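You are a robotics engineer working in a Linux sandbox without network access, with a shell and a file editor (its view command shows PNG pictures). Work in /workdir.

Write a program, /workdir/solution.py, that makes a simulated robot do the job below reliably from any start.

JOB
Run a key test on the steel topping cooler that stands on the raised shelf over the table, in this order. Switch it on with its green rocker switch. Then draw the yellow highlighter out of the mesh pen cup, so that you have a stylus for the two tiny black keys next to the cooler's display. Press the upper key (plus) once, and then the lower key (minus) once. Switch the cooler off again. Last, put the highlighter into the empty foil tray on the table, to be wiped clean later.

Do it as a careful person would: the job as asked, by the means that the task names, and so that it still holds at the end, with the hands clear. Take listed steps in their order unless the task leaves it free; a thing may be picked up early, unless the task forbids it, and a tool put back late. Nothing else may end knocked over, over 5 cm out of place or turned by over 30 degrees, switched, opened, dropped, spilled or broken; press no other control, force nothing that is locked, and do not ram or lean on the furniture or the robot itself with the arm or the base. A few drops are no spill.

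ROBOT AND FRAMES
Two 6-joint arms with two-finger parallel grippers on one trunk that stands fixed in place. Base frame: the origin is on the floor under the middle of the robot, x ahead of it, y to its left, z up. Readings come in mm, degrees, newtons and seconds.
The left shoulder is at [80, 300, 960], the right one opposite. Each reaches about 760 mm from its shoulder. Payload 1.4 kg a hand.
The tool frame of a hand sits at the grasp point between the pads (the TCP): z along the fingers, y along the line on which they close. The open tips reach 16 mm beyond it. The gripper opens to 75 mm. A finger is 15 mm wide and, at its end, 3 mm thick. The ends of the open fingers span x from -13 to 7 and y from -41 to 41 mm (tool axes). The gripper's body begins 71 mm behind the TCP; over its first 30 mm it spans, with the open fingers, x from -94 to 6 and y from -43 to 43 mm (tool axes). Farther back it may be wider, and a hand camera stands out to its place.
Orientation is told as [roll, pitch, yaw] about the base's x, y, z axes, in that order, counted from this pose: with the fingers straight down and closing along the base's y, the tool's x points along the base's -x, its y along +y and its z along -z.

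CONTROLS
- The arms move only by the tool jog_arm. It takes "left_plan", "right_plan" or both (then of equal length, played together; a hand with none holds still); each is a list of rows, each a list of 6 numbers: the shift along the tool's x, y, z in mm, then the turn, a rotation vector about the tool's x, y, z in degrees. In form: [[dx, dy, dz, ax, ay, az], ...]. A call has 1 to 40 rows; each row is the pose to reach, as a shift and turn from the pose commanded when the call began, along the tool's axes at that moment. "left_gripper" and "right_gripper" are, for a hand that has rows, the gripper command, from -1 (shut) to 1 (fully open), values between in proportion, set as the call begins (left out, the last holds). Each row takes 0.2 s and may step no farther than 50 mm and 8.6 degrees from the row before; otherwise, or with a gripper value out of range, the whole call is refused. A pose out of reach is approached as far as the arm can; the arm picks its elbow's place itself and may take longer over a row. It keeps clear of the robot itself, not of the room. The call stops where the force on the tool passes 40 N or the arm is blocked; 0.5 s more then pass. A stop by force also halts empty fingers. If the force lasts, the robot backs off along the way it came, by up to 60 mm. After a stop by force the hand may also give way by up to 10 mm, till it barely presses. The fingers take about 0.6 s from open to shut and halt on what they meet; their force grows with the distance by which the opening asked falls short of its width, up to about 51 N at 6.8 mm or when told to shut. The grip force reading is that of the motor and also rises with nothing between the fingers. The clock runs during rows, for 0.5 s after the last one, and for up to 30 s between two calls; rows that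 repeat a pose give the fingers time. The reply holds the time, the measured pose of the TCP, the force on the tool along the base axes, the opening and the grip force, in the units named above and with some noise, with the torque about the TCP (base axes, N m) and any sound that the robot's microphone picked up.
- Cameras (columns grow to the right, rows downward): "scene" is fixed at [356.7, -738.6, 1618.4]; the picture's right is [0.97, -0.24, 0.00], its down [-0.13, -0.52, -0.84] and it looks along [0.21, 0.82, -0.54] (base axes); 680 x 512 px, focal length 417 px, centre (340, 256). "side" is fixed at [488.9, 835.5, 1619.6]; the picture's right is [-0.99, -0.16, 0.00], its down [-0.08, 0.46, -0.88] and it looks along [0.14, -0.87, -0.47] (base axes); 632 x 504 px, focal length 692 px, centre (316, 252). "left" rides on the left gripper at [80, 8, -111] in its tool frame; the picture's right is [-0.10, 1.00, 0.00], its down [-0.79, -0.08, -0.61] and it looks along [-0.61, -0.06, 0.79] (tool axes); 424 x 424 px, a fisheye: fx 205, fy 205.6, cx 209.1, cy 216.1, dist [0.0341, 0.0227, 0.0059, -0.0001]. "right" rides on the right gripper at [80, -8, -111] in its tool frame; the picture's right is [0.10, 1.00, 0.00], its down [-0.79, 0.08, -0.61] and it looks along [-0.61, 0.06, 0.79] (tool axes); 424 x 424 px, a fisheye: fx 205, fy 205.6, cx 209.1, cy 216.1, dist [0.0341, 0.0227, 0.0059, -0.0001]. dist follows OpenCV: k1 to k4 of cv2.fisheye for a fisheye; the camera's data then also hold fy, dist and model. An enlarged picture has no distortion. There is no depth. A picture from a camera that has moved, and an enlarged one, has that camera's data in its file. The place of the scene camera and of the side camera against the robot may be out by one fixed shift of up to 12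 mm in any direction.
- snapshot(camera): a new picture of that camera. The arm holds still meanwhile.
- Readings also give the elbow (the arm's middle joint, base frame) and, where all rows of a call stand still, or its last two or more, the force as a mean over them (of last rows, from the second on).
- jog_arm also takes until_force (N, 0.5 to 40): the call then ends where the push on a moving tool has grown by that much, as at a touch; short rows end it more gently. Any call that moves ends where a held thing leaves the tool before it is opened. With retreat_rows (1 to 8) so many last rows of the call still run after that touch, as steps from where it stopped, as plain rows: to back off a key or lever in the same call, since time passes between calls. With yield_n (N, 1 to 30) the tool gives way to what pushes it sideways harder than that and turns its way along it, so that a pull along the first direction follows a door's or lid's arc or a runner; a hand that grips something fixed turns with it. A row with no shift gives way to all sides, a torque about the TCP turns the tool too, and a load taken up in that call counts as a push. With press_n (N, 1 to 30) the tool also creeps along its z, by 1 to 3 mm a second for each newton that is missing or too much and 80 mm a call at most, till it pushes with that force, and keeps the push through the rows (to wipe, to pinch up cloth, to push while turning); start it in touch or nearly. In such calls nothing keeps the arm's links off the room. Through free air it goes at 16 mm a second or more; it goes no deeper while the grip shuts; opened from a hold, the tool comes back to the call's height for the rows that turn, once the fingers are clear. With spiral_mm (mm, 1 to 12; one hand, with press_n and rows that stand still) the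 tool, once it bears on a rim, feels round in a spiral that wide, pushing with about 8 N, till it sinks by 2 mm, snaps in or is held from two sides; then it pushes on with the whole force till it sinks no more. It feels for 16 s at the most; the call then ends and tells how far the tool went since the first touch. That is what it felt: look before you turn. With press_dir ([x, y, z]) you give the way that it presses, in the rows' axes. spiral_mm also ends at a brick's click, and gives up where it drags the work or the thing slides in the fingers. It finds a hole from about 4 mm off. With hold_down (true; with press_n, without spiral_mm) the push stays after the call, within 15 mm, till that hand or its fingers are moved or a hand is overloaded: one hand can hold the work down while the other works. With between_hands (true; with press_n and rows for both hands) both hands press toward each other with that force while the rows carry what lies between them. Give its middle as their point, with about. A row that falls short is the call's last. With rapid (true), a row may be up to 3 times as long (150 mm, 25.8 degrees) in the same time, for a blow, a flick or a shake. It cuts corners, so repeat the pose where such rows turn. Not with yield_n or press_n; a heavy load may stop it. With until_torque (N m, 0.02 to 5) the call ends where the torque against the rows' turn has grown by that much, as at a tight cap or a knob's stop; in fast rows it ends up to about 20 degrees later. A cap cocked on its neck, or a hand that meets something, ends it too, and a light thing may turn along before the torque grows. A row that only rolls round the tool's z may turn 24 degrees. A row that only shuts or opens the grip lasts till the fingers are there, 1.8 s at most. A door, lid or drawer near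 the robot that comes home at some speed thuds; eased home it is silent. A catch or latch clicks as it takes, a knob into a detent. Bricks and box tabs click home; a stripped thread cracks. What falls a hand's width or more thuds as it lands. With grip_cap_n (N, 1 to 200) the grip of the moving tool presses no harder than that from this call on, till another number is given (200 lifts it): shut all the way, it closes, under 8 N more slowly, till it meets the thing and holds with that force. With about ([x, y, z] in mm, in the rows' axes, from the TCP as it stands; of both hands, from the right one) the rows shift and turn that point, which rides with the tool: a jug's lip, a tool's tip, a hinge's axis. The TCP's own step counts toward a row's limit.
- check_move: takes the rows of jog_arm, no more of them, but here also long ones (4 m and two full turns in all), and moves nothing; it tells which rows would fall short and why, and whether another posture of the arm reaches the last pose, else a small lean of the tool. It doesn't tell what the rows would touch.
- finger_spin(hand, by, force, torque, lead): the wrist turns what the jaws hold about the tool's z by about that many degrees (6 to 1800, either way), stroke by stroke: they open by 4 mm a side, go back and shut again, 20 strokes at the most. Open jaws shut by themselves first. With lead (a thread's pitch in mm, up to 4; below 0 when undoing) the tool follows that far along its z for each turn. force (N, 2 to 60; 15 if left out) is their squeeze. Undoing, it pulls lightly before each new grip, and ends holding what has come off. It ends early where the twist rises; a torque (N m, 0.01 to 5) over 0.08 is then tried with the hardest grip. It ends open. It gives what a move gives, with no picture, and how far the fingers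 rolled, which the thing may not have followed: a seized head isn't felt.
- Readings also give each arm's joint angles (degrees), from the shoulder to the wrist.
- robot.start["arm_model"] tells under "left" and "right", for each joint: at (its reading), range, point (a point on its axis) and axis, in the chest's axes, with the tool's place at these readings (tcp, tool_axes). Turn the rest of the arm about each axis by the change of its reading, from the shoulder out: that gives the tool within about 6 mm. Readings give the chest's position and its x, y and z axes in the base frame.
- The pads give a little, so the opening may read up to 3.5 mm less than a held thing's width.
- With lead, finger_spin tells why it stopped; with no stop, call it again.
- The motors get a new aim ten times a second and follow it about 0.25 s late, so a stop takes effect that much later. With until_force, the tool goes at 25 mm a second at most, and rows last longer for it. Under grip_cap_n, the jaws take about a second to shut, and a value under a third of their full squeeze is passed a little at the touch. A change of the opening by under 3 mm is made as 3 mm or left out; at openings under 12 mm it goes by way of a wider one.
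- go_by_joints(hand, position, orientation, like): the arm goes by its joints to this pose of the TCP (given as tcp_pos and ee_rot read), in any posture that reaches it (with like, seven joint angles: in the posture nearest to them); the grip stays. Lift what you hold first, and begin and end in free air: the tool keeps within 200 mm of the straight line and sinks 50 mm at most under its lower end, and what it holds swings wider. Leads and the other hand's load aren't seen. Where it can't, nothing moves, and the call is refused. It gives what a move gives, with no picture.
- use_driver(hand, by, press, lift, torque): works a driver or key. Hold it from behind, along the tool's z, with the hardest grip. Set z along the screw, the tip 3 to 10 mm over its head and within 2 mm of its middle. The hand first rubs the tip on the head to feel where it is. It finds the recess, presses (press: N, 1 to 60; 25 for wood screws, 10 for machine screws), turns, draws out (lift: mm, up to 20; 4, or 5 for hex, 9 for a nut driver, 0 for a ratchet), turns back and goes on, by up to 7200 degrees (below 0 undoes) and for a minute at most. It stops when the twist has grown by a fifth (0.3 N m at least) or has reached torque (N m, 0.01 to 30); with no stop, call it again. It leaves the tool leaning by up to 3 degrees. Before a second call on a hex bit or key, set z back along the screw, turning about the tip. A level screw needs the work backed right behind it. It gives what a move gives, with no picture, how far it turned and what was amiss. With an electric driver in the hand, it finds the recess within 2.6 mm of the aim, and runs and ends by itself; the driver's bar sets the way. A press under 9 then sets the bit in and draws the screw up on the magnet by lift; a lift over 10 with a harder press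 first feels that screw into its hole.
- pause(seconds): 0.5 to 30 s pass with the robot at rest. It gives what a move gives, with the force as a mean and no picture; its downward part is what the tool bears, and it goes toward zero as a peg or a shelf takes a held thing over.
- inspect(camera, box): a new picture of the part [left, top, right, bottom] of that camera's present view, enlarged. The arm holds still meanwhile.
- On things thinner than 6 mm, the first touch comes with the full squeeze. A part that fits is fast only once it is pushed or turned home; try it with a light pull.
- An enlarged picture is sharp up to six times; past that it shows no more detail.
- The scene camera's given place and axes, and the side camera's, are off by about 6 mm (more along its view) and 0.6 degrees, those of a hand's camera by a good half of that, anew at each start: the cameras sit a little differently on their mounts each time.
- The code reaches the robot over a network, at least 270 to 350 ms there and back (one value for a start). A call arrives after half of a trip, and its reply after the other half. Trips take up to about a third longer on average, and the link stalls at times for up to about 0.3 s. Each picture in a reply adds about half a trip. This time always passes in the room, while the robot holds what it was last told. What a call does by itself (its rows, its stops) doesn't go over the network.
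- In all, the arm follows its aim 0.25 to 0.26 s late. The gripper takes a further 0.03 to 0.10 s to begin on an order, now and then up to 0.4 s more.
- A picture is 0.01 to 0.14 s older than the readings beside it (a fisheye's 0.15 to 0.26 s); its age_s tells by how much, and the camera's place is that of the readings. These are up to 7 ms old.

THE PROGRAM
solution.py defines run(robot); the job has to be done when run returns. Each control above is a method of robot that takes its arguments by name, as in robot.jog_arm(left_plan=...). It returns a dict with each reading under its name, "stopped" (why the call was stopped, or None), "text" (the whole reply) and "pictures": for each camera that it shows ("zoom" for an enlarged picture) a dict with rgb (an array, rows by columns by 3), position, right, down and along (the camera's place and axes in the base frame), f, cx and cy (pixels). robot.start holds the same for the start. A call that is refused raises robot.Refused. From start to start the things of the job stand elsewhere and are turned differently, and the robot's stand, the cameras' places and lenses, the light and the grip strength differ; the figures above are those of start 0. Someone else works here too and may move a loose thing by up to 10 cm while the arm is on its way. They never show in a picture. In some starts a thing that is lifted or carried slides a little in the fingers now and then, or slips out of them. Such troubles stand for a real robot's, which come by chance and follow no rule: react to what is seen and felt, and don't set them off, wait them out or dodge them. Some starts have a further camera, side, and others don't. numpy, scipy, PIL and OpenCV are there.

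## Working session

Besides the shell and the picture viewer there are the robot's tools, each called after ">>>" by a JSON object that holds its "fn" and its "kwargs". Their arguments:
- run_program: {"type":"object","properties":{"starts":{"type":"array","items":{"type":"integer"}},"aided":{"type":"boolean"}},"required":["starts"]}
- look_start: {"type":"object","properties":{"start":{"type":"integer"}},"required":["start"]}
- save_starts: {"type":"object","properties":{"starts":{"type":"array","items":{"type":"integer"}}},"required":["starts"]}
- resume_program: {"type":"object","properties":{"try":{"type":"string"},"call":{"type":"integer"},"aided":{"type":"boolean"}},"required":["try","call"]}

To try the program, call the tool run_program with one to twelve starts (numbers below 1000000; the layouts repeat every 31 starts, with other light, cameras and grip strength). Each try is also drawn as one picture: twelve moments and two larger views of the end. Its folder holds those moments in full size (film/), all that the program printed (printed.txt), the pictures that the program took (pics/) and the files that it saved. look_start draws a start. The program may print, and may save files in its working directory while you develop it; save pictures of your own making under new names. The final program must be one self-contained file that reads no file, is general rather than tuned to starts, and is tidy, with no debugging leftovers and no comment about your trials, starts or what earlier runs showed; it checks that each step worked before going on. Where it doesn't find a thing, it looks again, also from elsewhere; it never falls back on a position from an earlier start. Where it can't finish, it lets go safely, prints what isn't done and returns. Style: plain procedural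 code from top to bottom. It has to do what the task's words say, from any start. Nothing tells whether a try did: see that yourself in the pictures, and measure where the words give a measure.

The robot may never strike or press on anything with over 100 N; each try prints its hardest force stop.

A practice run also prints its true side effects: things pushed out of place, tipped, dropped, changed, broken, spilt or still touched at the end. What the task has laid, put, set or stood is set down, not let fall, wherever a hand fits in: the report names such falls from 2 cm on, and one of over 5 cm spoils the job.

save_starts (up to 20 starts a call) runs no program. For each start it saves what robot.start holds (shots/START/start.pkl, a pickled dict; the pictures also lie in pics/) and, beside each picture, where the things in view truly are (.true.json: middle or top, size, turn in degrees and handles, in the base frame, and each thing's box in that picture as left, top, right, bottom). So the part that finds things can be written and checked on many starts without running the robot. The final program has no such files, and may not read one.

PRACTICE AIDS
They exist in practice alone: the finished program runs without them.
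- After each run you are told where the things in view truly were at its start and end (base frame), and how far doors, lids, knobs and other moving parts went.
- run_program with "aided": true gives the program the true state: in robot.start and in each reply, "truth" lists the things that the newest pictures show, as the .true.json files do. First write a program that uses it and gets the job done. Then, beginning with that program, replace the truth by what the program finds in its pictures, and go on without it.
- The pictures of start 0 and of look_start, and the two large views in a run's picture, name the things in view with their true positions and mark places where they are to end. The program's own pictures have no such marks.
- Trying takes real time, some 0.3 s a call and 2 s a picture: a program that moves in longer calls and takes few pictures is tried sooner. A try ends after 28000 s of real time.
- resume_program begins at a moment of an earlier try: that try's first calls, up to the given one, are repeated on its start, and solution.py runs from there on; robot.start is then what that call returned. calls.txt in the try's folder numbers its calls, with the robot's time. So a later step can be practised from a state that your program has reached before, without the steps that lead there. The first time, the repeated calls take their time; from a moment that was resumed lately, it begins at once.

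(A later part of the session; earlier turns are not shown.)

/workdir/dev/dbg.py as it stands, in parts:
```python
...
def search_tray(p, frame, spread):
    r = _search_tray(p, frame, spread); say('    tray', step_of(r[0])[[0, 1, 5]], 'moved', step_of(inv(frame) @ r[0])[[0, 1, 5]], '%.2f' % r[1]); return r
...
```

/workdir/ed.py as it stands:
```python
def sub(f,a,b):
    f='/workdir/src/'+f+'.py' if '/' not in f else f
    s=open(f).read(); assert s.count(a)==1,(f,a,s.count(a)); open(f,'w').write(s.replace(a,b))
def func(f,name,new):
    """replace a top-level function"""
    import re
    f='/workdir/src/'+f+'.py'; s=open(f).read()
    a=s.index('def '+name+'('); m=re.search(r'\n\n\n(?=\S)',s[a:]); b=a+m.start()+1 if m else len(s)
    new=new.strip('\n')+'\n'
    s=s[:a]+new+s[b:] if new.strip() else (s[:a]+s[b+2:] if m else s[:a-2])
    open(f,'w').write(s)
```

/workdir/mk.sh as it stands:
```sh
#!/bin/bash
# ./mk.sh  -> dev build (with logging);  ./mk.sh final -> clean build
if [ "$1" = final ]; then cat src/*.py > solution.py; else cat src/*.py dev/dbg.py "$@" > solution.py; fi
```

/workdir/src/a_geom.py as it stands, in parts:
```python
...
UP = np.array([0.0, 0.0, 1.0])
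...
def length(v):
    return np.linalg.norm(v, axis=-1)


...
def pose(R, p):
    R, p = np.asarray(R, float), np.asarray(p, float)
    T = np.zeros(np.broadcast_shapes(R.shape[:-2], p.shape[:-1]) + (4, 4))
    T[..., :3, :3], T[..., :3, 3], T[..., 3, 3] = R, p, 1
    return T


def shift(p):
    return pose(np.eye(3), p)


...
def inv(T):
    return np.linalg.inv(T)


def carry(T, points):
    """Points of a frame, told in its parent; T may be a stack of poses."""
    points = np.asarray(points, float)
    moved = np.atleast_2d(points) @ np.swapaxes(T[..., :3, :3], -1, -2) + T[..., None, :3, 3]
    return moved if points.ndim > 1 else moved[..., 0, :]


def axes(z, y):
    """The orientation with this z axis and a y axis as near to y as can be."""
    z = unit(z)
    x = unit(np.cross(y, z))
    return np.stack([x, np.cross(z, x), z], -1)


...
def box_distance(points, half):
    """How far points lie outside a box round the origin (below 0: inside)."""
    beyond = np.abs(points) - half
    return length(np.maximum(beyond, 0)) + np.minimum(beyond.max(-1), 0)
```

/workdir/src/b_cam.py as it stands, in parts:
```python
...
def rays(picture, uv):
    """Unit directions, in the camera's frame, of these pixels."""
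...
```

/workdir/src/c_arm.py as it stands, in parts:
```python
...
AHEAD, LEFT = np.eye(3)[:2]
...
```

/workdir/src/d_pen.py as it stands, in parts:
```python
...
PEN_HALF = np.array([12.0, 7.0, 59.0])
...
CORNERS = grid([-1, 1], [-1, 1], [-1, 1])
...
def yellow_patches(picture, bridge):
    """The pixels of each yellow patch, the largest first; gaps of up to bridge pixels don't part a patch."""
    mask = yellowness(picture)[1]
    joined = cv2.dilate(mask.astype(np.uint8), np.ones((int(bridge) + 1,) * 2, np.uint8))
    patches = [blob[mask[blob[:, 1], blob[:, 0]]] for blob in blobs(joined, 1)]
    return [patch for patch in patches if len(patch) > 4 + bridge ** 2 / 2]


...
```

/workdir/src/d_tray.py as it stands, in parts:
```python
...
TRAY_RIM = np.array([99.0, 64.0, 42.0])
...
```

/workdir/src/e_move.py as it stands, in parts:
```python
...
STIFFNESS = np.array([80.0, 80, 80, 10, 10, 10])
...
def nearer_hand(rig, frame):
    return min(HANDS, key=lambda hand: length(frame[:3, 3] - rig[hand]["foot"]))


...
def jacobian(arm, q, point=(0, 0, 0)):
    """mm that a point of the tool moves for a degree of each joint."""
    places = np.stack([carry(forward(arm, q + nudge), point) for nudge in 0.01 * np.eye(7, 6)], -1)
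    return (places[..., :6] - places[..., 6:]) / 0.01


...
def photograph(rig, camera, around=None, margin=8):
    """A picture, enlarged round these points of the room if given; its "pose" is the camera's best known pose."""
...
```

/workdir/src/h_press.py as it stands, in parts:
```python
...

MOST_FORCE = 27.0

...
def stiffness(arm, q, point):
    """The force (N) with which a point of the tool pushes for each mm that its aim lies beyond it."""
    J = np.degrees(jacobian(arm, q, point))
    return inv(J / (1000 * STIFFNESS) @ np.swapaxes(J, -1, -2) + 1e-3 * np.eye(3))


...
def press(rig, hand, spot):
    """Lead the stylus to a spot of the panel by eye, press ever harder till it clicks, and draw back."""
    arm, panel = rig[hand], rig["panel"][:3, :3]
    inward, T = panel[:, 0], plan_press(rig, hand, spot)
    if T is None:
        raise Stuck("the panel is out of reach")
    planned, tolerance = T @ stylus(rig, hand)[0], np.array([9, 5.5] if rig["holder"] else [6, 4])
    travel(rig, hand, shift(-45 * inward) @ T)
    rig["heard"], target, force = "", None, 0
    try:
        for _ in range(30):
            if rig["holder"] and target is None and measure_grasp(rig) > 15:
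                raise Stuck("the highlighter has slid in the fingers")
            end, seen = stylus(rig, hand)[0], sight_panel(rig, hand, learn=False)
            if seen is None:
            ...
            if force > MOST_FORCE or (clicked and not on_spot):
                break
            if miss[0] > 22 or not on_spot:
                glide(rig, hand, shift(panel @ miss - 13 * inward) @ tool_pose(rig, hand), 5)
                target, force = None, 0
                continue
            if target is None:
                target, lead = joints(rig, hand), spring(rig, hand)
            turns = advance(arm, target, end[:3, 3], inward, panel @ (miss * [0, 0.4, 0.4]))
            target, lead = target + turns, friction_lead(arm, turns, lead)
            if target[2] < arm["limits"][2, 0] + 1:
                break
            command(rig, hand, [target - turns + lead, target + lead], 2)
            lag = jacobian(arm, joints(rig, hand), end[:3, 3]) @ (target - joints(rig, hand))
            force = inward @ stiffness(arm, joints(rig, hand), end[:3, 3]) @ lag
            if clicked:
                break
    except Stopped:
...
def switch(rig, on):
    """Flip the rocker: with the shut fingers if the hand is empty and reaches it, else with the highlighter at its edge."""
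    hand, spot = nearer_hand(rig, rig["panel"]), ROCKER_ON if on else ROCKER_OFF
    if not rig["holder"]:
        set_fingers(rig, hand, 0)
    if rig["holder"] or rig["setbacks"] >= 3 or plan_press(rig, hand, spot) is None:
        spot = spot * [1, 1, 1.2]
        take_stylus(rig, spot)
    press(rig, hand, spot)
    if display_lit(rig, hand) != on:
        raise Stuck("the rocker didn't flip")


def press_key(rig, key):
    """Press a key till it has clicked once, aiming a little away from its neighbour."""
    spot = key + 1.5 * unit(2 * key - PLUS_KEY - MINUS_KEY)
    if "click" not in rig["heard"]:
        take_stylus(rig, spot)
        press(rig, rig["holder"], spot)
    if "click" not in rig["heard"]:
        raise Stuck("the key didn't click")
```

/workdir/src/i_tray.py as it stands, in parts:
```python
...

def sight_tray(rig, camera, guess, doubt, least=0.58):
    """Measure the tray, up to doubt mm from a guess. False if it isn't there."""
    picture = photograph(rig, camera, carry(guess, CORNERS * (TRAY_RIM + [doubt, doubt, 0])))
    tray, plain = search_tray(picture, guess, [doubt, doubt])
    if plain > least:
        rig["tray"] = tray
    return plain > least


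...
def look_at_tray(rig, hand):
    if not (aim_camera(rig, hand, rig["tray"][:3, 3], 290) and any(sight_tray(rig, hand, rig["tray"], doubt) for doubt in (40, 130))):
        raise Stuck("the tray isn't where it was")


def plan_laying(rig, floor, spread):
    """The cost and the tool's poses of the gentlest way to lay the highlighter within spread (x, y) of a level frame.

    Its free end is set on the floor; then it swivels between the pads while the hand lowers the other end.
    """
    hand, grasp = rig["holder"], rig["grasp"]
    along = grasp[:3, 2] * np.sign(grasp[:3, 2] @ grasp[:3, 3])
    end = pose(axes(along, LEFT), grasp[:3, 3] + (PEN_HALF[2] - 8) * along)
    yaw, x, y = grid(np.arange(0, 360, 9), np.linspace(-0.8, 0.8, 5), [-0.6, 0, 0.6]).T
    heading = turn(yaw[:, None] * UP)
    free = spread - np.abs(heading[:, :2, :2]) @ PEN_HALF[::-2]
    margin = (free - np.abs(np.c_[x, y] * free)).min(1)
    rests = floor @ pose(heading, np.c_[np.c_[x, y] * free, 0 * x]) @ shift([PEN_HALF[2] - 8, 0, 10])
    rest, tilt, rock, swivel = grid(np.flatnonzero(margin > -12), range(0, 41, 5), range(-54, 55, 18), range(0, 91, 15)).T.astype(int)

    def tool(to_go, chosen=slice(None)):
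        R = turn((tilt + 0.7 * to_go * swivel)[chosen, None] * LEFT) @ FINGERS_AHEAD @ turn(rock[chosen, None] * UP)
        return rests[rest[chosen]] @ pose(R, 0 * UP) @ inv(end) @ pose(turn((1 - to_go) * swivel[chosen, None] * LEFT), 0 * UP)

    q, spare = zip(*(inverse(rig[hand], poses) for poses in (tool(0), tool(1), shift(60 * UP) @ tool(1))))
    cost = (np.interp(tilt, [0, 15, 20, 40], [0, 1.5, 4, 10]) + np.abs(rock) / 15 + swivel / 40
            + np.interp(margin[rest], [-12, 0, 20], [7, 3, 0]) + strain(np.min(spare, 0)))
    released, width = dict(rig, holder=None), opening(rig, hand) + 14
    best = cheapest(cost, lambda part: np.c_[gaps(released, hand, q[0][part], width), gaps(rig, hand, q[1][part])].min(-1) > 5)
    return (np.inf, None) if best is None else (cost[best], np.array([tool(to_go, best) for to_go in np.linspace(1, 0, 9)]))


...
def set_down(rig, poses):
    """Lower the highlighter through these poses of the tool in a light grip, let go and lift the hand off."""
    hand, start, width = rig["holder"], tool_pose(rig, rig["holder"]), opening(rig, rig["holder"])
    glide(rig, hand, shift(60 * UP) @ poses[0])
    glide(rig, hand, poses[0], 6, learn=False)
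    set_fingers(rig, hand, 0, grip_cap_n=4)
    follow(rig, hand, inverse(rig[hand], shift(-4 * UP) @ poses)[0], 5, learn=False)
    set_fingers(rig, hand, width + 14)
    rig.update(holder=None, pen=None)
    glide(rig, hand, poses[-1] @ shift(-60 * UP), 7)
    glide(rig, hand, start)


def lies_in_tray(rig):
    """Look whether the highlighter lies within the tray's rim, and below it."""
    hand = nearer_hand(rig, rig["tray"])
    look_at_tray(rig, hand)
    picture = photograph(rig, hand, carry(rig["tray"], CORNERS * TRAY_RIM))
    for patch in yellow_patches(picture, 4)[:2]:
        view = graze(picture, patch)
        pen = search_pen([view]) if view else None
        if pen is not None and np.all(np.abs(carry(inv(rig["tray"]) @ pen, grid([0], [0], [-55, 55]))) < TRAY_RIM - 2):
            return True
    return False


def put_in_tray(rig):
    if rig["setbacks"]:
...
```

View /workdir/v/a.png

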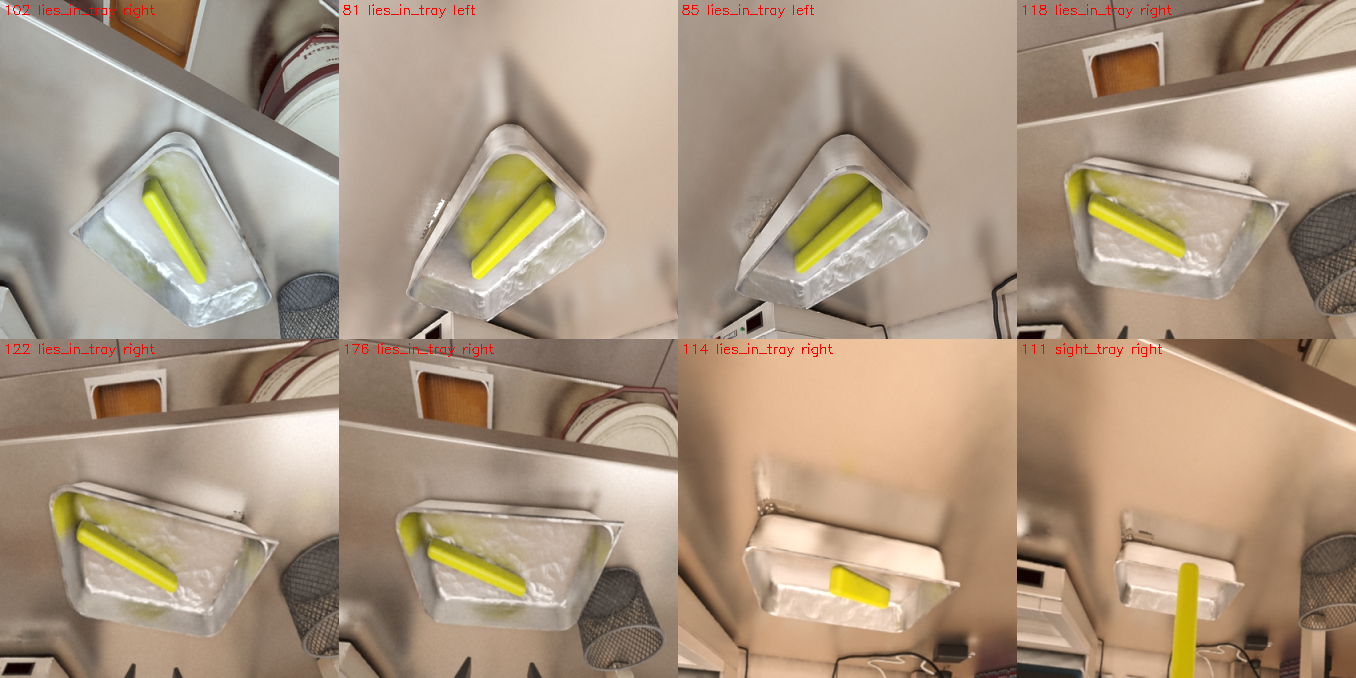

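```bash
cd /workdir && grep -n "=====\|#####" runs/012_start63/trace.txt | head -12; awk '/===== switch False/{p=1} /===== put_in/{p=0} p' runs/012_start63/trace.txt | grep -v '^  pic\|fit_pen' | cut -c1-150
```

```text
1:===== get_ready
51:===== switch True
91:===== take_stylus
121:===== press_key [ -4.  -29.5 -39.3]
143:===== press_key [ -4.  -29.5 -58.3]
167:===== switch False
243:##### Setback: the rocker didn't flip
271:===== put_in_tray
294:##### Setback: the highlighter doesn't lie in the tray
321:##### Setback: the highlighter could not be measured
367:##### Setback: the fingers missed the highlighter
414:##### Setback: the fingers missed the highlighter
===== switch False
  [209s] right travel<press<switch<attempt q [  9.  19.  82. -16. 148.  87.] miss [-1.  -0.8 -0.4] spring [ 37  65 -86   6  61  19]
    grasp [19.2  1.  48.4] slant -158.1 ends [-2.8  0.6 -6.3] [ 41.2   1.3 103.2] w 13.0 slid 9.9
  [212s] right glide<press<switch<attempt q [  7.  22.  79. -15. 146.  88.] miss [ 0.3 -0.2  0.7] spring [-16  35 -25 -17 -53  39]
    grasp [19.   1.  48.3] slant -157.7 ends [-3.5  0.7 -6.3] [ 41.4   1.3 102.9] w 13.0 slid 0.7
    stroke miss [14.7 -1.9 -0.4] force before 0.0 reading [-2.1 -2.6 -0.2] q3 78
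    stroke miss [11.4 -1.1 -2.2] force before 0.5 reading [-2.9 -4.7 -3.3] q3 78
    stroke miss [ 5.5 -0.8  3.3] force before 0.3 reading [-5.3 -5.7 -3.5] q3 78
    stroke miss [ 2.6 -0.6  1.5] force before 0.7 reading [-3.6 -3.9 -1.9] q3 78
    stroke miss [-2.3 -0.6  1. ] force before -0.3 reading [-2.2 -2.9 -0.9] q3 78
    stroke miss [-4.9 -0.5 -1.3] force before 0.4 reading [-1.1 -1.5 -0.8] q3 78
    stroke miss [-7.6  0.4 -4.1] force before 1.2 reading [-8.  -5.9 -3.1] q3 77
    stroke miss [-8.7 -2.2 -1.7] force before 3.1 reading [-8.4 -5.5 -1.7] q3 77
    stroke miss [-8.9 -7.1 -2.1] force before 4.6 reading [-8.1 -3.5  0.1] q3 77
  [236s] right glide<press<switch<attempt q [  5.  20.  85. -21. 140.  89.] miss [ 0.6 -0.2 -2.8] spring [ 35 -86  17 -61  51 -38]
    grasp [18.7  0.9 48.1] slant -157.5 ends [-3.8  0.5 -6.4] [ 41.3   1.3 102.7] w 13.0 slid 0.5
    stroke miss [8.9 3.4 4. ] force before 0.0 reading [-4.1 -2.8 -1.9] q3 85
    stroke miss [9.9 0.2 2.8] force before 0.3 reading [-2.4 -2.7 -0.6] q3 85
    stroke miss [ 8.1 -1.   3. ] force before 0.9 reading [-3.1 -3.  -2.1] q3 85
    stroke miss [ 5.3 -1.4  2. ] force before 0.7 reading [-3.4 -3.6 -1.5] q3 84
    stroke miss [2.  0.7 1.6] force before 1.8 reading [-3.1 -3.3 -1.1] q3 84
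    stroke miss [-0.9  0.5  1.3] force before 1.7 reading [-4.4 -3.9 -2.5] q3 84
    stroke miss [-2.8 -0.7 -0.3] force before 1.3 reading [-4.5 -3.3 -2.1] q3 84
    stroke miss [-6.8 -0.8 -1.2] force before 0.4 reading [-4.2 -4.6 -2.2] q3 84
    stroke miss [-8.  -1.8 -1.1] force before 2.0 reading [-3.6 -0.5  0.6] q3 83
    stroke miss [-7.5 -7.4 -2.8] force before 1.9 reading [-8.3 -5.  -2.5] q3 83
  [262s] right glide<press<switch<attempt q [  2.  18.  90. -27. 134.  90.] miss [-0.1 -0.5 -0.6] spring [  32  -80   42 -113   26  -31]
    grasp [18.5  1.  48.8] slant -157.4 ends [-4.1  0.6 -5.7] [ 41.2   1.4 103.3] w 13.0 slid 0.8
    stroke miss [8.2 4.8 2.1] force before 0.0 reading [-2.3 -2.5 -1.3] q3 90
    stroke miss [ 9.6  2.  -0.8] force before 0.3 reading [-3.3 -2.8 -0.8] q3 90
    stroke miss [ 7.6 -0.8  0.6] force before -0.6 reading [-4.7 -4.8 -1.8] q3 89
    stroke miss [ 4.9 -0.3  1. ] force before 0.1 reading [-1.7 -2.8 -0.5] q3 89
    stroke miss [ 2.4  0.3 -0.4] force before 0.4 reading [-3.3 -3.2 -1.9] q3 89
    stroke miss [-0.8 -0.2  2.4] force before 0.1 reading [-4.1 -4.2 -2. ] q3 89
    stroke miss [-2.5 -0.9  1.5] force before 0.3 reading [-2.2 -2.6  0.9] q3 88
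    stroke miss [-4.9 -0.6 -3.2] force before -0.5 reading [-4.1 -4.1 -1.9] q3 88
  [284s] right glide<press<switch<attempt q [  4.  15.  97. -32. 135.  89.] miss [-0.   0.8  0.4] spring [ 26 -78  37 -90  42 -31]
##### Setback: the rocker didn't flip
  [286s] right travel<press<switch<attempt q [  9.  16.  84. -13. 145.  80.] miss [-0.3  0.8 -0.9] spring [ 11  40 -72  46   3  -7]
    grasp [17.8  0.9 42. ] slant -155.6 ends [ -6.5   0.7 -11.7] [42.2  1.1 95.8] w 13.0 slid 7.9
  [290s] right glide<press<switch<attempt q [  5.  21.  77. -11. 141.  80.] miss [-0.1  0.1 -1. ] spring [ -9  55 -98  38 -15  24]
    grasp [18.3  0.9 41. ] slant -155.8 ends [ -5.8   0.7 -12.8] [42.4  1.1 94.9] w 13.0 slid 1.3
    stroke miss [16.3 -3.1  1.2] force before 0.0 reading [-2.6 -4.5 -2.8] q3 77
    stroke miss [12.  -1.4 -4.2] force before -0.2 reading [-2.9 -2.3 -0.6] q3 77
    stroke miss [ 6.9 -1.1 -5.2] force before -0.3 reading [-2.7 -2.7 -1.7] q3 77
    stroke miss [ 1.4 -1.3  2.5] force before -0.1 reading [0.4 2.6 1.6] q3 77
    stroke miss [-0.7 -2.  -0.6] force before 0.5 reading [-6.1 -3.8 -2.4] q3 77
    stroke miss [-0.7 -5.  -1.1] force before 2.6 reading [-8.9 -5.8 -2.4] q3 76
!!! [308s] right ['heard: click'] None command<press<switch
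    stroke miss [-0.6 -7.8 -1.3] force before 4.8 reading [-7.  -2.1  0.2] q3 76
  [312s] right glide<press<switch<attempt q [  7.  17.  85. -19. 140.  81.] miss [ 0.  -0.8  0.6] spring [ 26 -83  38 -67  18   6]
```

```bash
cd /workdir && cat /tmp/a.txt /tmp/b.txt | grep 'slant\|finger' | paste - - | tr -s ' ' | cut -c1-200 | head -16; for r in runs/011_start{0,1,4,28} runs/012_start{40,35,59}; do echo $r; grep -A1 "click" $r/trace.txt | grep stroke | tr -s ' '; done
```

```text
0 left finger q[ -6 42 56 -27 102 86] yaw 12 pitch 18 F[ 8.4 -0.2 2.9]	 slant 40.0 47.0 180.0 0.0 q[ 4 24 67 -1 141 90] yaw -0 pitch -0 F[1. 0.2 0.1]
1 right finger q[ -5 44 56 -34 115 79] yaw 15 pitch 21 F[4.2 2.9 1.9]	 slant 25.0 47.0 180.0 0.0 q[ 5 24 72 -10 143 88] yaw 24 pitch 3 F[0.9 0.4 0.2]
2 left finger q[ 11 55 38 -28 76 -84] yaw -21 pitch 24 F[25.2 -2.6 10.3]	 slant 50.0 47.0 180.0 0.0 q[ 23 35 54 -3 152 89] yaw -6 pitch 3 F[1. 0.1 0.2]
3 left finger q[-11 59 31 -24 105 76] yaw 24 pitch 24 F[52.8 7.9 21.4]	 slant 30.0 47.0 180.0 0.0 q[-23 34 56 -4 37 -88] yaw -3 pitch 3 F[ 1.1 -0.1 0.2]
4 left finger q[-64 13 84 -10 70 91] yaw 3 pitch 3 F[ 1.2 -0. 0.2]	 slant 25.0 47.0 180.0 0.0 q[-69 -5 100 -5 37 -90] yaw 0 pitch -0 F[ 1.1 -0. 0.1]
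5 left finger q[ 2 38 62 -29 102 86] yaw 9 pitch 18 F[ 6.8 -0.6 2.3]	 slant 40.0 47.0 180.0 0.0 q[ 15 22 69 -1 146 90] yaw 0 pitch -0 F[1. 0.1 0.1]
6 left finger q[-11 57 36 -27 105 83] yaw 24 pitch 24 F[29.6 4.3 12.2]	 slant 30.0 47.0 180.0 0.0 q[-22 32 58 -5 37 -88] yaw -3 pitch 3 F[ 1.1 -0.1 0.2]
7 left finger q[-52 6 89 -5 77 90] yaw -0 pitch -0 F[ 1.1 -0.1 0.2]	 slant 25.0 47.0 180.0 0.0 q[-53 -14 108 -4 50 -90] yaw -0 pitch -0 F[ 1.1 -0.1 0.1]
8 left finger q[ 7 43 55 -26 103 86] yaw 6 pitch 18 F[ 8.7 -1.2 3. ]	 slant 50.0 47.0 180.0 0.0 q[ 19 28 61 1 151 90] yaw -9 pitch -0 F[0.9 0.1 0.1]
9 left finger None	 slant 40.0 47.0 180.0 0.0 q[ -8 36 53 -3 35 -89] yaw -3 pitch 3 F[ 1.1 -0.2 0.2]
10 left finger q[ -1 56 36 -27 77 -84] yaw -15 pitch 24 F[29.5 -0.1 12. ]	 slant 40.0 47.0 180.0 0.0 q[ 11 34 56 -4 148 88] yaw 6 pitch 3 F[1. 0.2 0.2]
11 left finger None	 slant 45.0 47.0 180.0 0.0 q[ 17 37 55 -10 149 87] yaw -0 pitch 6 F[1.2 0.2 0.2]
12 left finger q[ 1 40 59 -28 101 86] yaw 9 pitch 18 F[ 7.3 -0.5 2.5]	 slant 40.0 47.0 180.0 0.0 q[ 13 23 68 -1 145 90] yaw 0 pitch -0 F[1. 0.1 0.1]
13 left finger None	 slant 40.0 47.0 180.0 0.0 q[ -7 36 56 -11 35 -87] yaw -3 pitch 6 F[ 1.3 -0.2 0.3]
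14 left finger q[-59 14 80 -4 70 90] yaw -0 pitch -0 F[ 1.1 -0.1 0.2]	 slant 25.0 47.0 180.0 0.0 q[-63 -6 101 -5 41 -90] yaw -0 pitch -0 F[ 1.1 -0. 0.1]
15 left finger q[ 3 53 39 -24 78 -85] yaw -15 pitch 21 F[24.4 -0.4 9.2]	 slant 45.0 47.0 180.0 0.0 q[ 14 32 58 -4 148 89] yaw 0 pitch 3 F[1.1 0.2 0.2]
runs/011_start0
 stroke miss [-0.4 -0.7 -0.3] force before 14.2 reading [-11.3 0.6 -3.2] q3 46
 stroke miss [-3.6 -0.8 0.2] force before 1.1 reading [-6.4 0.5 0. ] q3 76
 stroke miss [-4.9 -1. -0.1] force before -0.5 reading [-7.3 -0.4 -2.3] q3 85
 stroke miss [-4.8 -0.6 -2.5] force before 5.6 reading [-10.2 -0.6 -1.5] q3 75
runs/011_start1
 stroke miss [ 1.6 -4. -2.2] force before -0.7 reading [-8.6 -3.7 -1.6] q3 55
 stroke miss [-7.8 1. -1.8] force before 0.2 reading [-7.5 -3.6 -1.3] q3 87
 stroke miss [0.2 0.4 2.2] force before -0.6 reading [-3.7 -2.7 -0.2] q3 87
 stroke miss [-6.9 -3.9 -2.4] force before 1.5 reading [-7.3 -3.8 -2. ] q3 80
runs/011_start4
 stroke miss [-0.7 -0.4 0.1] force before 3.3 reading [-9.1 -1.4 -2.9] q3 87
 stroke miss [-7.5 0.3 0.6] force before 1.6 reading [-7.4 -0.7 -3.3] q3 114
 stroke miss [-8.3 0.3 0.9] force before 2.2 reading [-7.4 -0.8 -2.9] q3 122
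 stroke miss [-10. 0.5 0.6] force before 4.9 reading [-10. -0. -3.4] q3 108
runs/011_start28
 stroke miss [-8. 0.7 -2.5] force before 3.1 reading [-10.3 0.4 -1.3] q3 62
 stroke miss [-5. -1. 0.1] force before -0.7 reading [-4.5 -0.3 0.2] q3 70
 stroke miss [-6. 0.4 1.3] force before 0.7 reading [-7. -0.8 -0.6] q3 71
 stroke miss [-7. 0.4 2.7] force before 5.0 reading [-7.5 -0.1 -0.8] q3 64
runs/012_start40
 stroke miss [-5.6 1.6 0.6] force before 23.2 reading [-17.1 3.3 -0.3] q3 57
 stroke miss [-3.2 -0.4 -1. ] force before 1.2 reading [-8.7 -0.3 -1.2] q3 72
 stroke miss [-2.6 0.1 -1.3] force before 0.1 reading [-4.7 -0.9 -0.5] q3 70
 stroke miss [-4.9 1.1 1.3] force before 7.1 reading [-13.3 -0.4 -3.3] q3 65
runs/012_start35
 stroke miss [-0.8 -0.4 0. ] force before 7.2 reading [-14. -1.3 -4. ] q3 83
 stroke miss [-6. 0.1 0.6] force before 0.4 reading [-5.4 -0.3 -2.7] q3 115
 stroke miss [-6.5 0.4 0.8] force before 0.4 reading [-4.3 -0.6 -1.2] q3 121
 stroke miss [-7.9 0.3 -0.3] force before 5.3 reading [-12. -0.4 -2.7] q3 109
runs/012_start59
 stroke miss [-6.8 0.1 -1.2] force before 8.6 reading [-11.6 0.1 -1.8] q3 60
 stroke miss [-3.2 -1.4 2.2] force before -2.5 reading [-4.4 0. -0.6] q3 71
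 stroke miss [-4.5 -0.3 -2. ] force before 0.2 reading [-2.7 0.1 0.8] q3 70
 stroke miss [-5.9 -0.4 -0.5] force before 2.8 reading [-9.7 0. -2.5] q3 64
```

```bash
cd /workdir && awk '/===== switch True/{p=1} /===== take_st/{p=0} p' runs/012_start40/trace.txt | grep -v 'fit_pen' | tail -42 | tr -s ' ' | cut -c1-130 | paste -s -d' \n'
```

```text
 pic 33 left view_pen<measure_grasp<press  grasp [30.1 0. 36.7] slant -143.5 ends [ -5. 0.7 -10.8] [65.1 -0.6 84.1] w 13.2 slid 5.6
 pic 34  [126s] left glide<press<switch<attempt q [ -9. 31. 59. -4. 35. -88.] miss [ 0.4 0.5 -2.7] spring [ 32 52 -32 -36 58 10]
 pic 35 left view_pen<measure_grasp<press  grasp [29.4 0. 36.6] slant -142.2 ends [ -6.7 0.7 -10. ] [65.6 -0.6 83.2] w 13.2 slid 1.9
 pic 36  stroke miss [13.1 -4.7 4.2] force before 0.0 reading [-0.1 0.4 0.6] q3 59
 pic 37  stroke miss [10.2 -2.7 -2.9] force before -0.4 reading [-1.6 0.5 0. ] q3 59
 pic 38  stroke miss [ 6.6 -1.9 -0.7] force before -0.4 reading [-6.5 -1. -2.8] q3 59
 pic 39  stroke miss [ 3.3 -0.6 1.7] force before -0.3 reading [-6.9 -0.7 -2.9] q3 58
 pic 40  stroke miss [-0.2 0.5 2.9] force before -0.4 reading [-4.9 -0.4 -1.6] q3 58
 pic 41  stroke miss [-1.8 -0.5 -1.8] force before -0.7 reading [-4.6 -0.5 -1.8] q3 58
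 pic 42  stroke miss [-5.7 0.2 2.8] force before -0.7 reading [-9.4 -1.5 -3.9] q3 58
 pic 43  stroke miss [-5.6 0.2 2. ] force before 1.9 reading [-10.6 0.4 -3.8] q3 58
 pic 44  stroke miss [-5.8 0.2 1.9] force before 4.4 reading [-8.3 1.2 -1.1] q3 58
 pic 45  stroke miss [-5.6 0.1 1.5] force before 6.9 reading [-13.4 0.6 -1.7] q3 58
 pic 46  stroke miss [-5.6 0.2 1.5] force before 9.9 reading [-15.1 1.6 -1.9] q3 58
 pic 47  stroke miss [-5.3 0.2 1.2] force before 12.7 reading [-17.8 2.3 -3.2] q3 58
 pic 48  stroke miss [-5.6 0.6 1.3] force before 15.5 reading [-20.9 2.4 -4.3] q3 58
 pic 49  stroke miss [-5.2 0.7 0.8] force before 18.2 reading [-27.1 1.9 -5.7] q3 58
 pic 50  stroke miss [-5.9 1.4 1.1] force before 20.6 reading [-28. 3.3 -6.3] q3 58
 pic 51 !!! [162s] left ['heard: click'] None command<press<switch
 stroke miss [-5.6 1.6 0.6] force before 23.2 reading [-17.1 3.3 -0.3] q3 57  pic 52
 [166s] left glide<press<switch<attempt q [ -7. 22. 76. -15. 41. -90.] miss [-0.3 -0.1 2. ] spring [-30 -94 49 -97 -66 13]  pic 53 left display_lit<switch<attempt
```

```bash
cd /workdir && python3 - <<'E'
from ed import *
func('h_press','advance','''
def advance(arm, q, point, way, aside, square):
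    """The joints' turns that push a point of the tool a few newtons farther along a way, and steer it aside.

    square is the share of the push's sideways part that is left out, so that a point in touch doesn't skid.
    """
    J, force = jacobian(arm, q, point), stiffness(arm, q, point) @ way
    force -= square * (force @ np.cross(UP, way)) * np.cross(UP, way)
    turns = np.degrees(np.degrees(J.T @ force) / (1000 * STIFFNESS))
    turns *= min(np.clip(3.5 / (force @ way), 1.2, 4), 3 / abs(turns[2]))
    turns[:2] += np.linalg.solve(np.c_[J[:, :2], way], aside)[:2]
    return turns
''')
sub('h_press','''            turns = advance(arm, target, end[:3, 3], inward, panel @ (miss * [0, 0.4, 0.4]))
''','''            square = np.interp(force, [1, 3], [0, 0.6]) if rig["holder"] else 0
            turns = advance(arm, target, end[:3, 3], inward, panel @ (miss * [0, 0.4, 0.4]), square)
''')
sub('h_press','[9, 5.5] if','[12, 5.5] if')
sub('h_press','spot * [1, 1, 1.2]','spot * [1, 1, 1.4]')
sub('h_press','key + 1.5 * unit','key + 3 * unit')
sub('h_press','MOST_FORCE = 27.0','MOST_FORCE = 30.0')
sub('i_tray','''    end = pose(axes(along, LEFT), grasp[:3, 3] + (PEN_HALF[2] - 8) * along)
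''','''    end = pose(axes(along, LEFT), grasp[:3, 3])
    end = end @ shift([np.abs(end[:3, 0] @ grasp[:3, :2]) @ PEN_HALF[:2], 0, PEN_HALF[2]])
''')
sub('i_tray','shift([PEN_HALF[2] - 8, 0, 10])','shift([PEN_HALF[2], 0, 3])')
sub('i_tray','shift(-4 * UP) @ poses','poses')
func('i_tray','sight_tray','''
def sight_tray(rig, camera, guess, doubt):
    """Measure the tray, up to doubt mm from a guess. False if it isn't there; it may show faintly if it lies as before."""
    picture = photograph(rig, camera, carry(guess, CORNERS * (TRAY_RIM + [doubt, doubt, 0])))
    tray, plain = search_tray(picture, guess, [doubt, doubt])
    known = rig["tray"]
    as_before = known is not None and length((tray - known)[:3, 3]) < 40 and abs(tray[:3, 0] @ known[:3, 1]) < 0.09
    if plain < (0.42 if as_before else 0.58):
        return False
    rig["tray"] = tray
    return True
''')
func('i_tray','lies_in_tray','''
def lies_in_tray(rig):
    """Look whether the highlighter shows within the tray's rim."""
    hand = nearer_hand(rig, rig["tray"])
    look_at_tray(rig, hand)
    picture = photograph(rig, hand, carry(rig["tray"], CORNERS * (TRAY_RIM + [30, 30, 0])))
    camera = inv(rig["tray"]) @ picture["pose"]
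    for patch in yellow_patches(picture, 4)[:1]:
        ways = rays(picture, patch) @ camera[:3, :3].T
        crossings = camera[:2, 3] + ways[:, :2] * (TRAY_RIM[2] - camera[2, 3]) / ways[:, 2:]
        area = len(patch) * (length(camera[:3, 3]) / picture["f"]) ** 2
        return area > 400 and np.mean(box_distance(crossings, TRAY_RIM[:2]) < 0) > 0.9
    return False
''')
E
./mk.sh
```

```text
(no output)
```

>>> {"fn": "run_program", "kwargs": {"starts": [52,54,56,90,42,45]}}

```text
start 52: the program ran to its end; ended at 297 s after 180 calls; force stops 0; side effects: none; picture: runs/013_start52/film.png
truly, at the start (base frame, mm): topping cooler power switch middle [704.0, -390.0, 1250.0], turned to -7.0 degrees (shut -7.0, open 7.0); highlighter middle [358.0, -462.0, 914.0], turned -43.0 degrees; foil tray middle [264.0, -709.0, 871.0], turned 124.0 degrees; mesh pen cup middle [368.0, -469.0, 899.0], turned -43.0 degrees; pan divider bar middle [710.0, -353.0, 1115.0], turned -43.0 degrees; power adaptor middle [644.0, -637.0, 865.0], turned -28.0 degrees; pail lid middle [462.0, -406.0, 458.0], turned -121.0 degrees
truly, at the end (base frame, mm): topping cooler power switch middle [704.0, -390.0, 1250.0], turned to -7.0 degrees (shut -7.0, open 7.0); highlighter middle [260.0, -710.0, 866.0], turned 161.0 degrees; topping cooler warmer key middle [682.0, -409.0, 1210.0], slid to -0.0 (shut 0.0, open 2.0); topping cooler colder key middle [682.0, -409.0, 1191.0], slid to -0.0 (shut 0.0, open 2.0); foil tray middle [275.0, -723.0, 871.0], turned 124.0 degrees; pan divider bar middle [710.0, -353.0, 1115.0], turned -43.0 degrees; mesh pen cup middle [368.0, -468.0, 899.0], turned -43.0 degrees; spice shaker middle [675.0, -526.0,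 1415.0], turned -95.0 degrees; salt shaker middle [740.0, -484.0, 1407.0], turned -103.0 degrees
truly, parts that move: topping cooler power switch turns from -7 (shut) to 7 (open) degrees: -7 at the start, -7 to 7 on the way, -7 at the end; topping cooler warmer key slides from 0 (shut) to 2 (open) mm: -0 at the start, -0 to 2 on the way, -0 at the end; topping cooler colder key slides from 0 (shut) to 2 (open) mm: -0 at the start, -0 to 2 on the way, -0 at the end; desk fan speed dial turns from 0 (shut) to 180 (open) degrees: 0 at the start, 0 to 0 on the way, 0 at the end; tape roll turns from 0 (shut) to 360 (open) degrees: -0 at the start, -0 to -0 on the way, -0 at the end; tray sealer head turns from 0 (shut) to 62 (open) degrees: -0 at the start, -0 to -0 on the way, -0 at the end; tray sealer power switch turns from -7 (shut) to 7 (open) degrees: -7 at the start, -7 to -7 on the way, -7 at the end

start 54: the program ran to its end; ended at 329 s after 199 calls; force stops 0; side effects: none; picture: runs/013_start54/film.png
truly, at the start (base frame, mm): topping cooler power switch middle [792.0, 318.0, 1250.0], turned to -7.0 degrees (shut -7.0, open 7.0); highlighter middle [605.0, 18.0, 914.0], turned 3.0 degrees; topping cooler warmer key middle [790.0, 288.0, 1210.0], slid to -0.0 (shut 0.0, open 2.0); topping cooler colder key middle [790.0, 288.0, 1191.0], slid to -0.0 (shut 0.0, open 2.0); foil tray middle [652.0, -277.0, 871.0], turned -85.0 degrees; mesh pen cup middle [617.0, 20.0, 899.0], turned 3.0 degrees; pan divider bar middle [769.0, 348.0, 1115.0], turned 3.0 degrees
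truly, at the end (base frame, mm): topping cooler power switch middle [792.0, 318.0, 1250.0], turned to -7.0 degrees (shut -7.0, open 7.0); highlighter middle [658.0, -287.0, 866.0], turned -30.0 degrees; topping cooler warmer key middle [790.0, 288.0, 1210.0], slid to -0.0 (shut 0.0, open 2.0); topping cooler colder key middle [790.0, 288.0, 1191.0], slid to -0.0 (shut 0.0, open 2.0); foil tray middle [657.0, -286.0, 871.0], turned -85.0 degrees; pan divider bar middle [769.0, 348.0, 1115.0], turned 3.0 degrees
truly, parts that move: topping cooler power switch turns from -7 (shut) to 7 (open) degrees: -7 at the start, -7 to 7 on the way, -7 at the end; topping cooler warmer key slides from 0 (shut) to 2 (open) mm: -0 at the start, -0 to 2 on the way, -0 at the end; topping cooler colder key slides from 0 (shut) to 2 (open) mm: -0 at the start, -0 to 2 on the way, -0 at the end; desk fan speed dial turns from 0 (shut) to 180 (open) degrees: 0 at the start, 0 to 0 on the way, 0 at the end; tape roll turns from 0 (shut) to 360 (open) degrees: -0 at the start, -0 to -0 on the way, -0 at the end; tray sealer power switch turns from -7 (shut) to 7 (open) degrees: -7 at the start, -7 to -7 on the way, -7 at the end; tray sealer head turns from 0 (shut) to 62 (open) degrees: -0 at the start, -0 to -0 on the way, -0 at the end

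start 56: the program ran to its end; ended at 304 s after 183 calls; force stops 0; side effects: none; picture: runs/013_start56/film.png
truly, at the start (base frame, mm): topping cooler power switch middle [700.0, -439.0, 1250.0], turned to -7.0 degrees (shut -7.0, open 7.0); highlighter middle [346.0, -463.0, 914.0], turned -51.0 degrees; foil tray middle [132.0, -623.0, 871.0], turned 11.0 degrees; mesh pen cup middle [356.0, -472.0, 899.0], turned -51.0 degrees; pan divider bar middle [711.0, -404.0, 1115.0], turned -51.0 degrees; power adaptor middle [606.0, -676.0, 865.0], turned -36.0 degrees; pail lid middle [458.0, -423.0, 458.0], turned -129.0 degrees
truly, at the end (base frame, mm): topping cooler power switch middle [700.0, -439.0, 1250.0], turned to -7.0 degrees (shut -7.0, open 7.0); highlighter middle [143.0, -622.0, 866.0], turned 37.0 degrees; topping cooler warmer key middle [675.0, -456.0, 1210.0], slid to -0.0 (shut 0.0, open 2.0); topping cooler colder key middle [675.0, -456.0, 1191.0], slid to -0.0 (shut 0.0, open 2.0); foil tray middle [123.0, -630.0, 871.0], turned 11.0 degrees; pan divider bar middle [711.0, -404.0, 1115.0], turned -51.0 degrees; mesh pen cup middle [356.0, -471.0, 899.0], turned -51.0 degrees; spice shaker middle [652.0, -571.0, 1415.0], turned -103.0 degrees
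truly, parts that move: topping cooler power switch turns from -7 (shut) to 7 (open) degrees: -7 at the start, -7 to 7 on the way, -7 at the end; topping cooler warmer key slides from 0 (shut) to 2 (open) mm: -0 at the start, -0 to 2 on the way, -0 at the end; topping cooler colder key slides from 0 (shut) to 2 (open) mm: -0 at the start, -0 to 2 on the way, -0 at the end; desk fan speed dial turns from 0 (shut) to 180 (open) degrees: 0 at the start, 0 to 0 on the way, 0 at the end; tape roll turns from 0 (shut) to 360 (open) degrees: -0 at the start, -0 to -0 on the way, -0 at the end; tray sealer power switch turns from -7 (shut) to 7 (open) degrees: -7 at the start, -7 to -7 on the way, -7 at the end; tray sealer head turns from 0 (shut) to 62 (open) degrees: -0 at the start, -0 to -0 on the way, -0 at the end

start 90: the program ran to its end; ended at 340 s after 221 calls; force stops 0; side effects: none; picture: runs/013_start90/film.png
truly, at the start (base frame, mm): topping cooler power switch middle [779.0, 369.0, 1250.0], turned to -7.0 degrees (shut -7.0, open 7.0); highlighter middle [603.0, 62.0, 914.0], turned 5.0 degrees; topping cooler warmer key middle [779.0, 339.0, 1210.0], slid to -0.0 (shut 0.0, open 2.0); topping cooler colder key middle [779.0, 339.0, 1191.0], slid to -0.0 (shut 0.0, open 2.0); foil tray middle [745.0, -139.0, 871.0], turned -84.0 degrees; mesh pen cup middle [615.0, 65.0, 899.0], turned 5.0 degrees; pan divider bar middle [755.0, 398.0, 1115.0], turned 6.0 degrees
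truly, at the end (base frame, mm): topping cooler power switch middle [779.0, 369.0, 1250.0], turned to -7.0 degrees (shut -7.0, open 7.0); highlighter middle [741.0, -110.0, 866.0], turned 109.0 degrees; topping cooler warmer key middle [779.0, 339.0, 1210.0], slid to -0.0 (shut 0.0, open 2.0); topping cooler colder key middle [779.0, 339.0, 1191.0], slid to -0.0 (shut 0.0, open 2.0); foil tray middle [747.0, -139.0, 871.0], turned -84.0 degrees; pan divider bar middle [755.0, 398.0, 1115.0], turned 6.0 degrees
truly, parts that move: topping cooler power switch turns from -7 (shut) to 7 (open) degrees: -7 at the start, -7 to 7 on the way, -7 at the end; topping cooler warmer key slides from 0 (shut) to 2 (open) mm: -0 at the start, -0 to 2 on the way, -0 at the end; topping cooler colder key slides from 0 (shut) to 2 (open) mm: -0 at the start, -0 to 2 on the way, -0 at the end; desk fan speed dial turns from 0 (shut) to 180 (open) degrees: 0 at the start, 0 to 0 on the way, 0 at the end; tape roll turns from 0 (shut) to 360 (open) degrees: -0 at the start, -0 to -0 on the way, -0 at the end; tray sealer head turns from 0 (shut) to 62 (open) degrees: -0 at the start, -0 to -0 on the way, -0 at the end; tray sealer power switch turns from -7 (shut) to 7 (open) degrees: -7 at the start, -7 to -7 on the way, -7 at the end

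start 42: the program ran to its end; ended at 537 s after 346 calls; force stops 0; side effects: none; picture: runs/013_start42/film.png
truly, at the start (base frame, mm): topping cooler power switch middle [800.0, 228.0, 1250.0], turned to -7.0 degrees (shut -7.0, open 7.0); highlighter middle [584.0, -53.0, 914.0], turned -3.0 degrees; topping cooler warmer key middle [795.0, 198.0, 1210.0], slid to -0.0 (shut 0.0, open 2.0); topping cooler colder key middle [795.0, 198.0, 1191.0], slid to -0.0 (shut 0.0, open 2.0); foil tray middle [554.0, -335.0, 871.0], turned 136.0 degrees; mesh pen cup middle [596.0, -51.0, 899.0], turned -3.0 degrees; pan divider bar middle [780.0, 260.0, 1115.0], turned -2.0 degrees
truly, at the end (base frame, mm): topping cooler power switch middle [800.0, 228.0, 1250.0], turned to -7.0 degrees (shut -7.0, open 7.0); highlighter middle [546.0, -333.0, 866.0], turned 172.0 degrees; topping cooler warmer key middle [795.0, 198.0, 1210.0], slid to -0.0 (shut 0.0, open 2.0); topping cooler colder key middle [795.0, 198.0, 1191.0], slid to -0.0 (shut 0.0, open 2.0); foil tray middle [566.0, -344.0, 871.0], turned 135.0 degrees; pan divider bar middle [780.0, 260.0, 1115.0], turned -2.0 degrees; mesh pen cup middle [593.0, -52.0, 899.0], turned -1.0 degrees
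truly, parts that move: topping cooler power switch turns from -7 (shut) to 7 (open) degrees: -7 at the start, -7 to 7 on the way, -7 at the end; topping cooler warmer key slides from 0 (shut) to 2 (open) mm: -0 at the start, -0 to 2 on the way, -0 at the end; topping cooler colder key slides from 0 (shut) to 2 (open) mm: -0 at the start, -0 to 2 on the way, -0 at the end; desk fan speed dial turns from 0 (shut) to 180 (open) degrees: 0 at the start, 0 to 0 on the way, 0 at the end; tape roll turns from 0 (shut) to 360 (open) degrees: -0 at the start, -0 to -0 on the way, -0 at the end; tray sealer power switch turns from -7 (shut) to 7 (open) degrees: -7 at the start, -7 to -7 on the way, -7 at the end
Setback: the rocker didn't flip
Setback: the rocker didn't flip
Setback: the rocker didn't flip

start 45: the program ran to its end; ended at 283 s after 182 calls; force stops 0; side effects: none; picture: runs/013_start45/film.png
truly, at the start (base frame, mm): topping cooler power switch middle [441.0, 733.0, 1250.0], turned to -7.0 degrees (shut -7.0, open 7.0); highlighter middle [466.0, 379.0, 914.0], turned 39.0 degrees; topping cooler warmer key middle [458.0, 707.0, 1210.0], slid to -0.0 (shut 0.0, open 2.0); topping cooler colder key middle [458.0, 707.0, 1191.0], slid to -0.0 (shut 0.0, open 2.0); foil tray middle [710.0, 271.0, 871.0], turned 132.0 degrees; mesh pen cup middle [475.0, 389.0, 899.0], turned 39.0 degrees
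truly, at the end (base frame, mm): topping cooler power switch middle [441.0, 733.0, 1250.0], turned to -7.0 degrees (shut -7.0, open 7.0); highlighter middle [706.0, 277.0, 866.0], turned 158.0 degrees; topping cooler warmer key middle [458.0, 707.0, 1210.0], slid to -0.0 (shut 0.0, open 2.0); topping cooler colder key middle [458.0, 707.0, 1191.0], slid to -0.0 (shut 0.0, open 2.0); foil tray middle [721.0, 266.0, 871.0], turned 133.0 degrees; mesh pen cup middle [474.0, 388.0, 899.0], turned 39.0 degrees
truly, parts that move: topping cooler power switch turns from -7 (shut) to 7 (open) degrees: -7 at the start, -7 to 7 on the way, -7 at the end; topping cooler warmer key slides from 0 (shut) to 2 (open) mm: -0 at the start, -0 to 2 on the way, -0 at the end; topping cooler colder key slides from 0 (shut) to 2 (open) mm: -0 at the start, -0 to 2 on the way, -0 at the end; desk fan speed dial turns from 0 (shut) to 180 (open) degrees: 0 at the start, 0 to 0 on the way, 0 at the end; tape roll turns from 0 (shut) to 360 (open) degrees: -0 at the start, -0 to -0 on the way, -0 at the end; tray sealer head turns from 0 (shut) to 62 (open) degrees: -0 at the start, -0 to -0 on the way, -0 at the end; tray sealer power switch turns from -7 (shut) to 7 (open) degrees: -7 at the start, -7 to -7 on the way, -7 at the end
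```

```bash
cd /workdir && cp solution.py /tmp/sol_013_dev.py; git init -q . 2>/dev/null; printf 'runs\nshots\nv\npics\nstart0\n__pycache__\n' > .gitignore; git add -A >/dev/null 2>&1; git commit -qm "run 013: 6/6" 2>&1 | tail -1; grep -n "=====\|#####" runs/013_start42/trace.txt | head -8; awk '/===== switch True/{p=1} /#####/{n++} n>=1{p=0} p' runs/013_start42/trace.txt | grep -v 'fit_pen' | tr -s ' ' | cut -c1-130 | sed 's/^ pic \([0-9]*\)$/\1@/' | tr -d '\n' | sed 's/ *\([0-9]*\)@/\n\1/g' | head -34; echo; grep -h ' set_down<' runs/013*/trace.txt | tr -s ' '
```

```text
bash: line 183: git: command not found
1:===== get_ready
48:===== switch True
86:##### Setback: the rocker didn't flip
111:##### Setback: the rocker didn't flip
153:##### Setback: the rocker didn't flip
245:===== take_stylus
246:===== press_key [ -4.  -29.5 -39.3]
297:===== press_key [ -4.  -29.5 -58.3]
===== switch True fingers left 0 -> 0.0 [90s] left travel<press<switch<attempt q [ 6. 41. 62. -38. 76. -77.] miss [-1.6 -0.4 3.9] spring [ 25 78 -58 -14 -40 -40]
23 [94s] left glide<press<switch<attempt q [ 6. 52. 43. -31. 76. -76.] miss [-0.8 -2.2 0.6] spring [ 13 95 -85 75 -13 -35]
24 stroke miss [12.9 2.9 -0.4] force before 0.0 reading [-9.6 0.8 -2.6] q3
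4225 stroke miss [11.5 2.5 -0.7] force before -8.5 reading [-9.4 -0. -2.4] q3
4126 stroke miss [9.6 0.5 1.4] force before -0.1 reading [-10.2 -0.2 -2.8] q3
4027 stroke miss [ 9.4 0.5 -0.4] force before 3.5 reading [-5.6 -0.6 -2.4] q3
3928 stroke miss [6.9 0.3 0.5] force before -26.6 reading [-9.1 0.3 -2.5] q3
3829 stroke miss [ 6.5 -0.1 -0.1] force before -15.8 reading [-8.9 -0.5 -2.7] q3
3730 stroke miss [ 6.5 -0.1 -0.1] force before 18.2 reading [-9.9 -0.8 -2.1] q3
3631 stroke miss [ 4.7 -2. -1.6] force before -28.0 reading [-9. 0.7 -2. ] q3
3532 stroke miss [3. 0. 0.9] force before -17.9 reading [-8.8 0.6 -1.6] q3
3333 stroke miss [1.8 0.2 1.1] force before -36.0 reading [-9.2 0.5 -1.7] q3
3234 stroke miss [1.4 0.3 0.1] force before -30.9 reading [-9.1 0.5 -2.5] q3
3135 stroke miss [1.4 0.3 0. ] force before 27.1 reading [-9.6 1.5 -2.5] q3
2936 stroke miss [0.1 0.4 0.1] force before -7.3 reading [-11.4 1.2 -3.1] q3
2737 stroke miss [-0.2 0.4 -0.1] force before -25.0 reading [-10.4 1.6 -2.1] q3
2538 stroke miss [-0.4 0.3 -0.3] force before 22.6 reading [-7.6 0.6 -2. ] q3
2339 [130s] left glide<press<switch<attempt q [ 6. 42. 61. -37. 77. -78.] miss [ 3.2 -1.5 -5.9] spring [ 14 -99 57 -85 1 -27] pic 40 left display_lit<switch<attempt
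 [520s] right set_down<put_in_tray<attempt q [ 5. 20. 114. 10. 117. 31.] miss [ 3.3 -2.2 3.9] spring [-10 90 -2 125 -70 29]
 [265s] left set_down<put_in_tray<attempt q [ -8. 50. 67. 16. 54. -30.] miss [ 5.6 -0.4 12.7] spring [ 7 108 -16 140 53 -44]
 [278s] right set_down<put_in_tray<attempt q [-72. 14. 118. 14. 75. -21.] miss [ 2.3 -6.1 9.7] spring [ 27 153 -3 103 74 -7]
 [312s] right set_down<put_in_tray<attempt q [ 14. 55. 54. 48. 140. 61.] miss [ 3.4 -0.2 2.8] spring [ -27 99 -26 56 -108 12]
 [285s] right set_down<put_in_tray<attempt q [-70. 14. 112. 51. 109. 80.] miss [-2.6 -1.6 9.9] spring [ -44 129 138 -188 -182 -30]
 [323s] right set_down<put_in_tray<attempt q [ 8. 56. 63. -4. 57. -32.] miss [3.8 1.3 8.1] spring [ 29 -49 48 113 114 -40]
```

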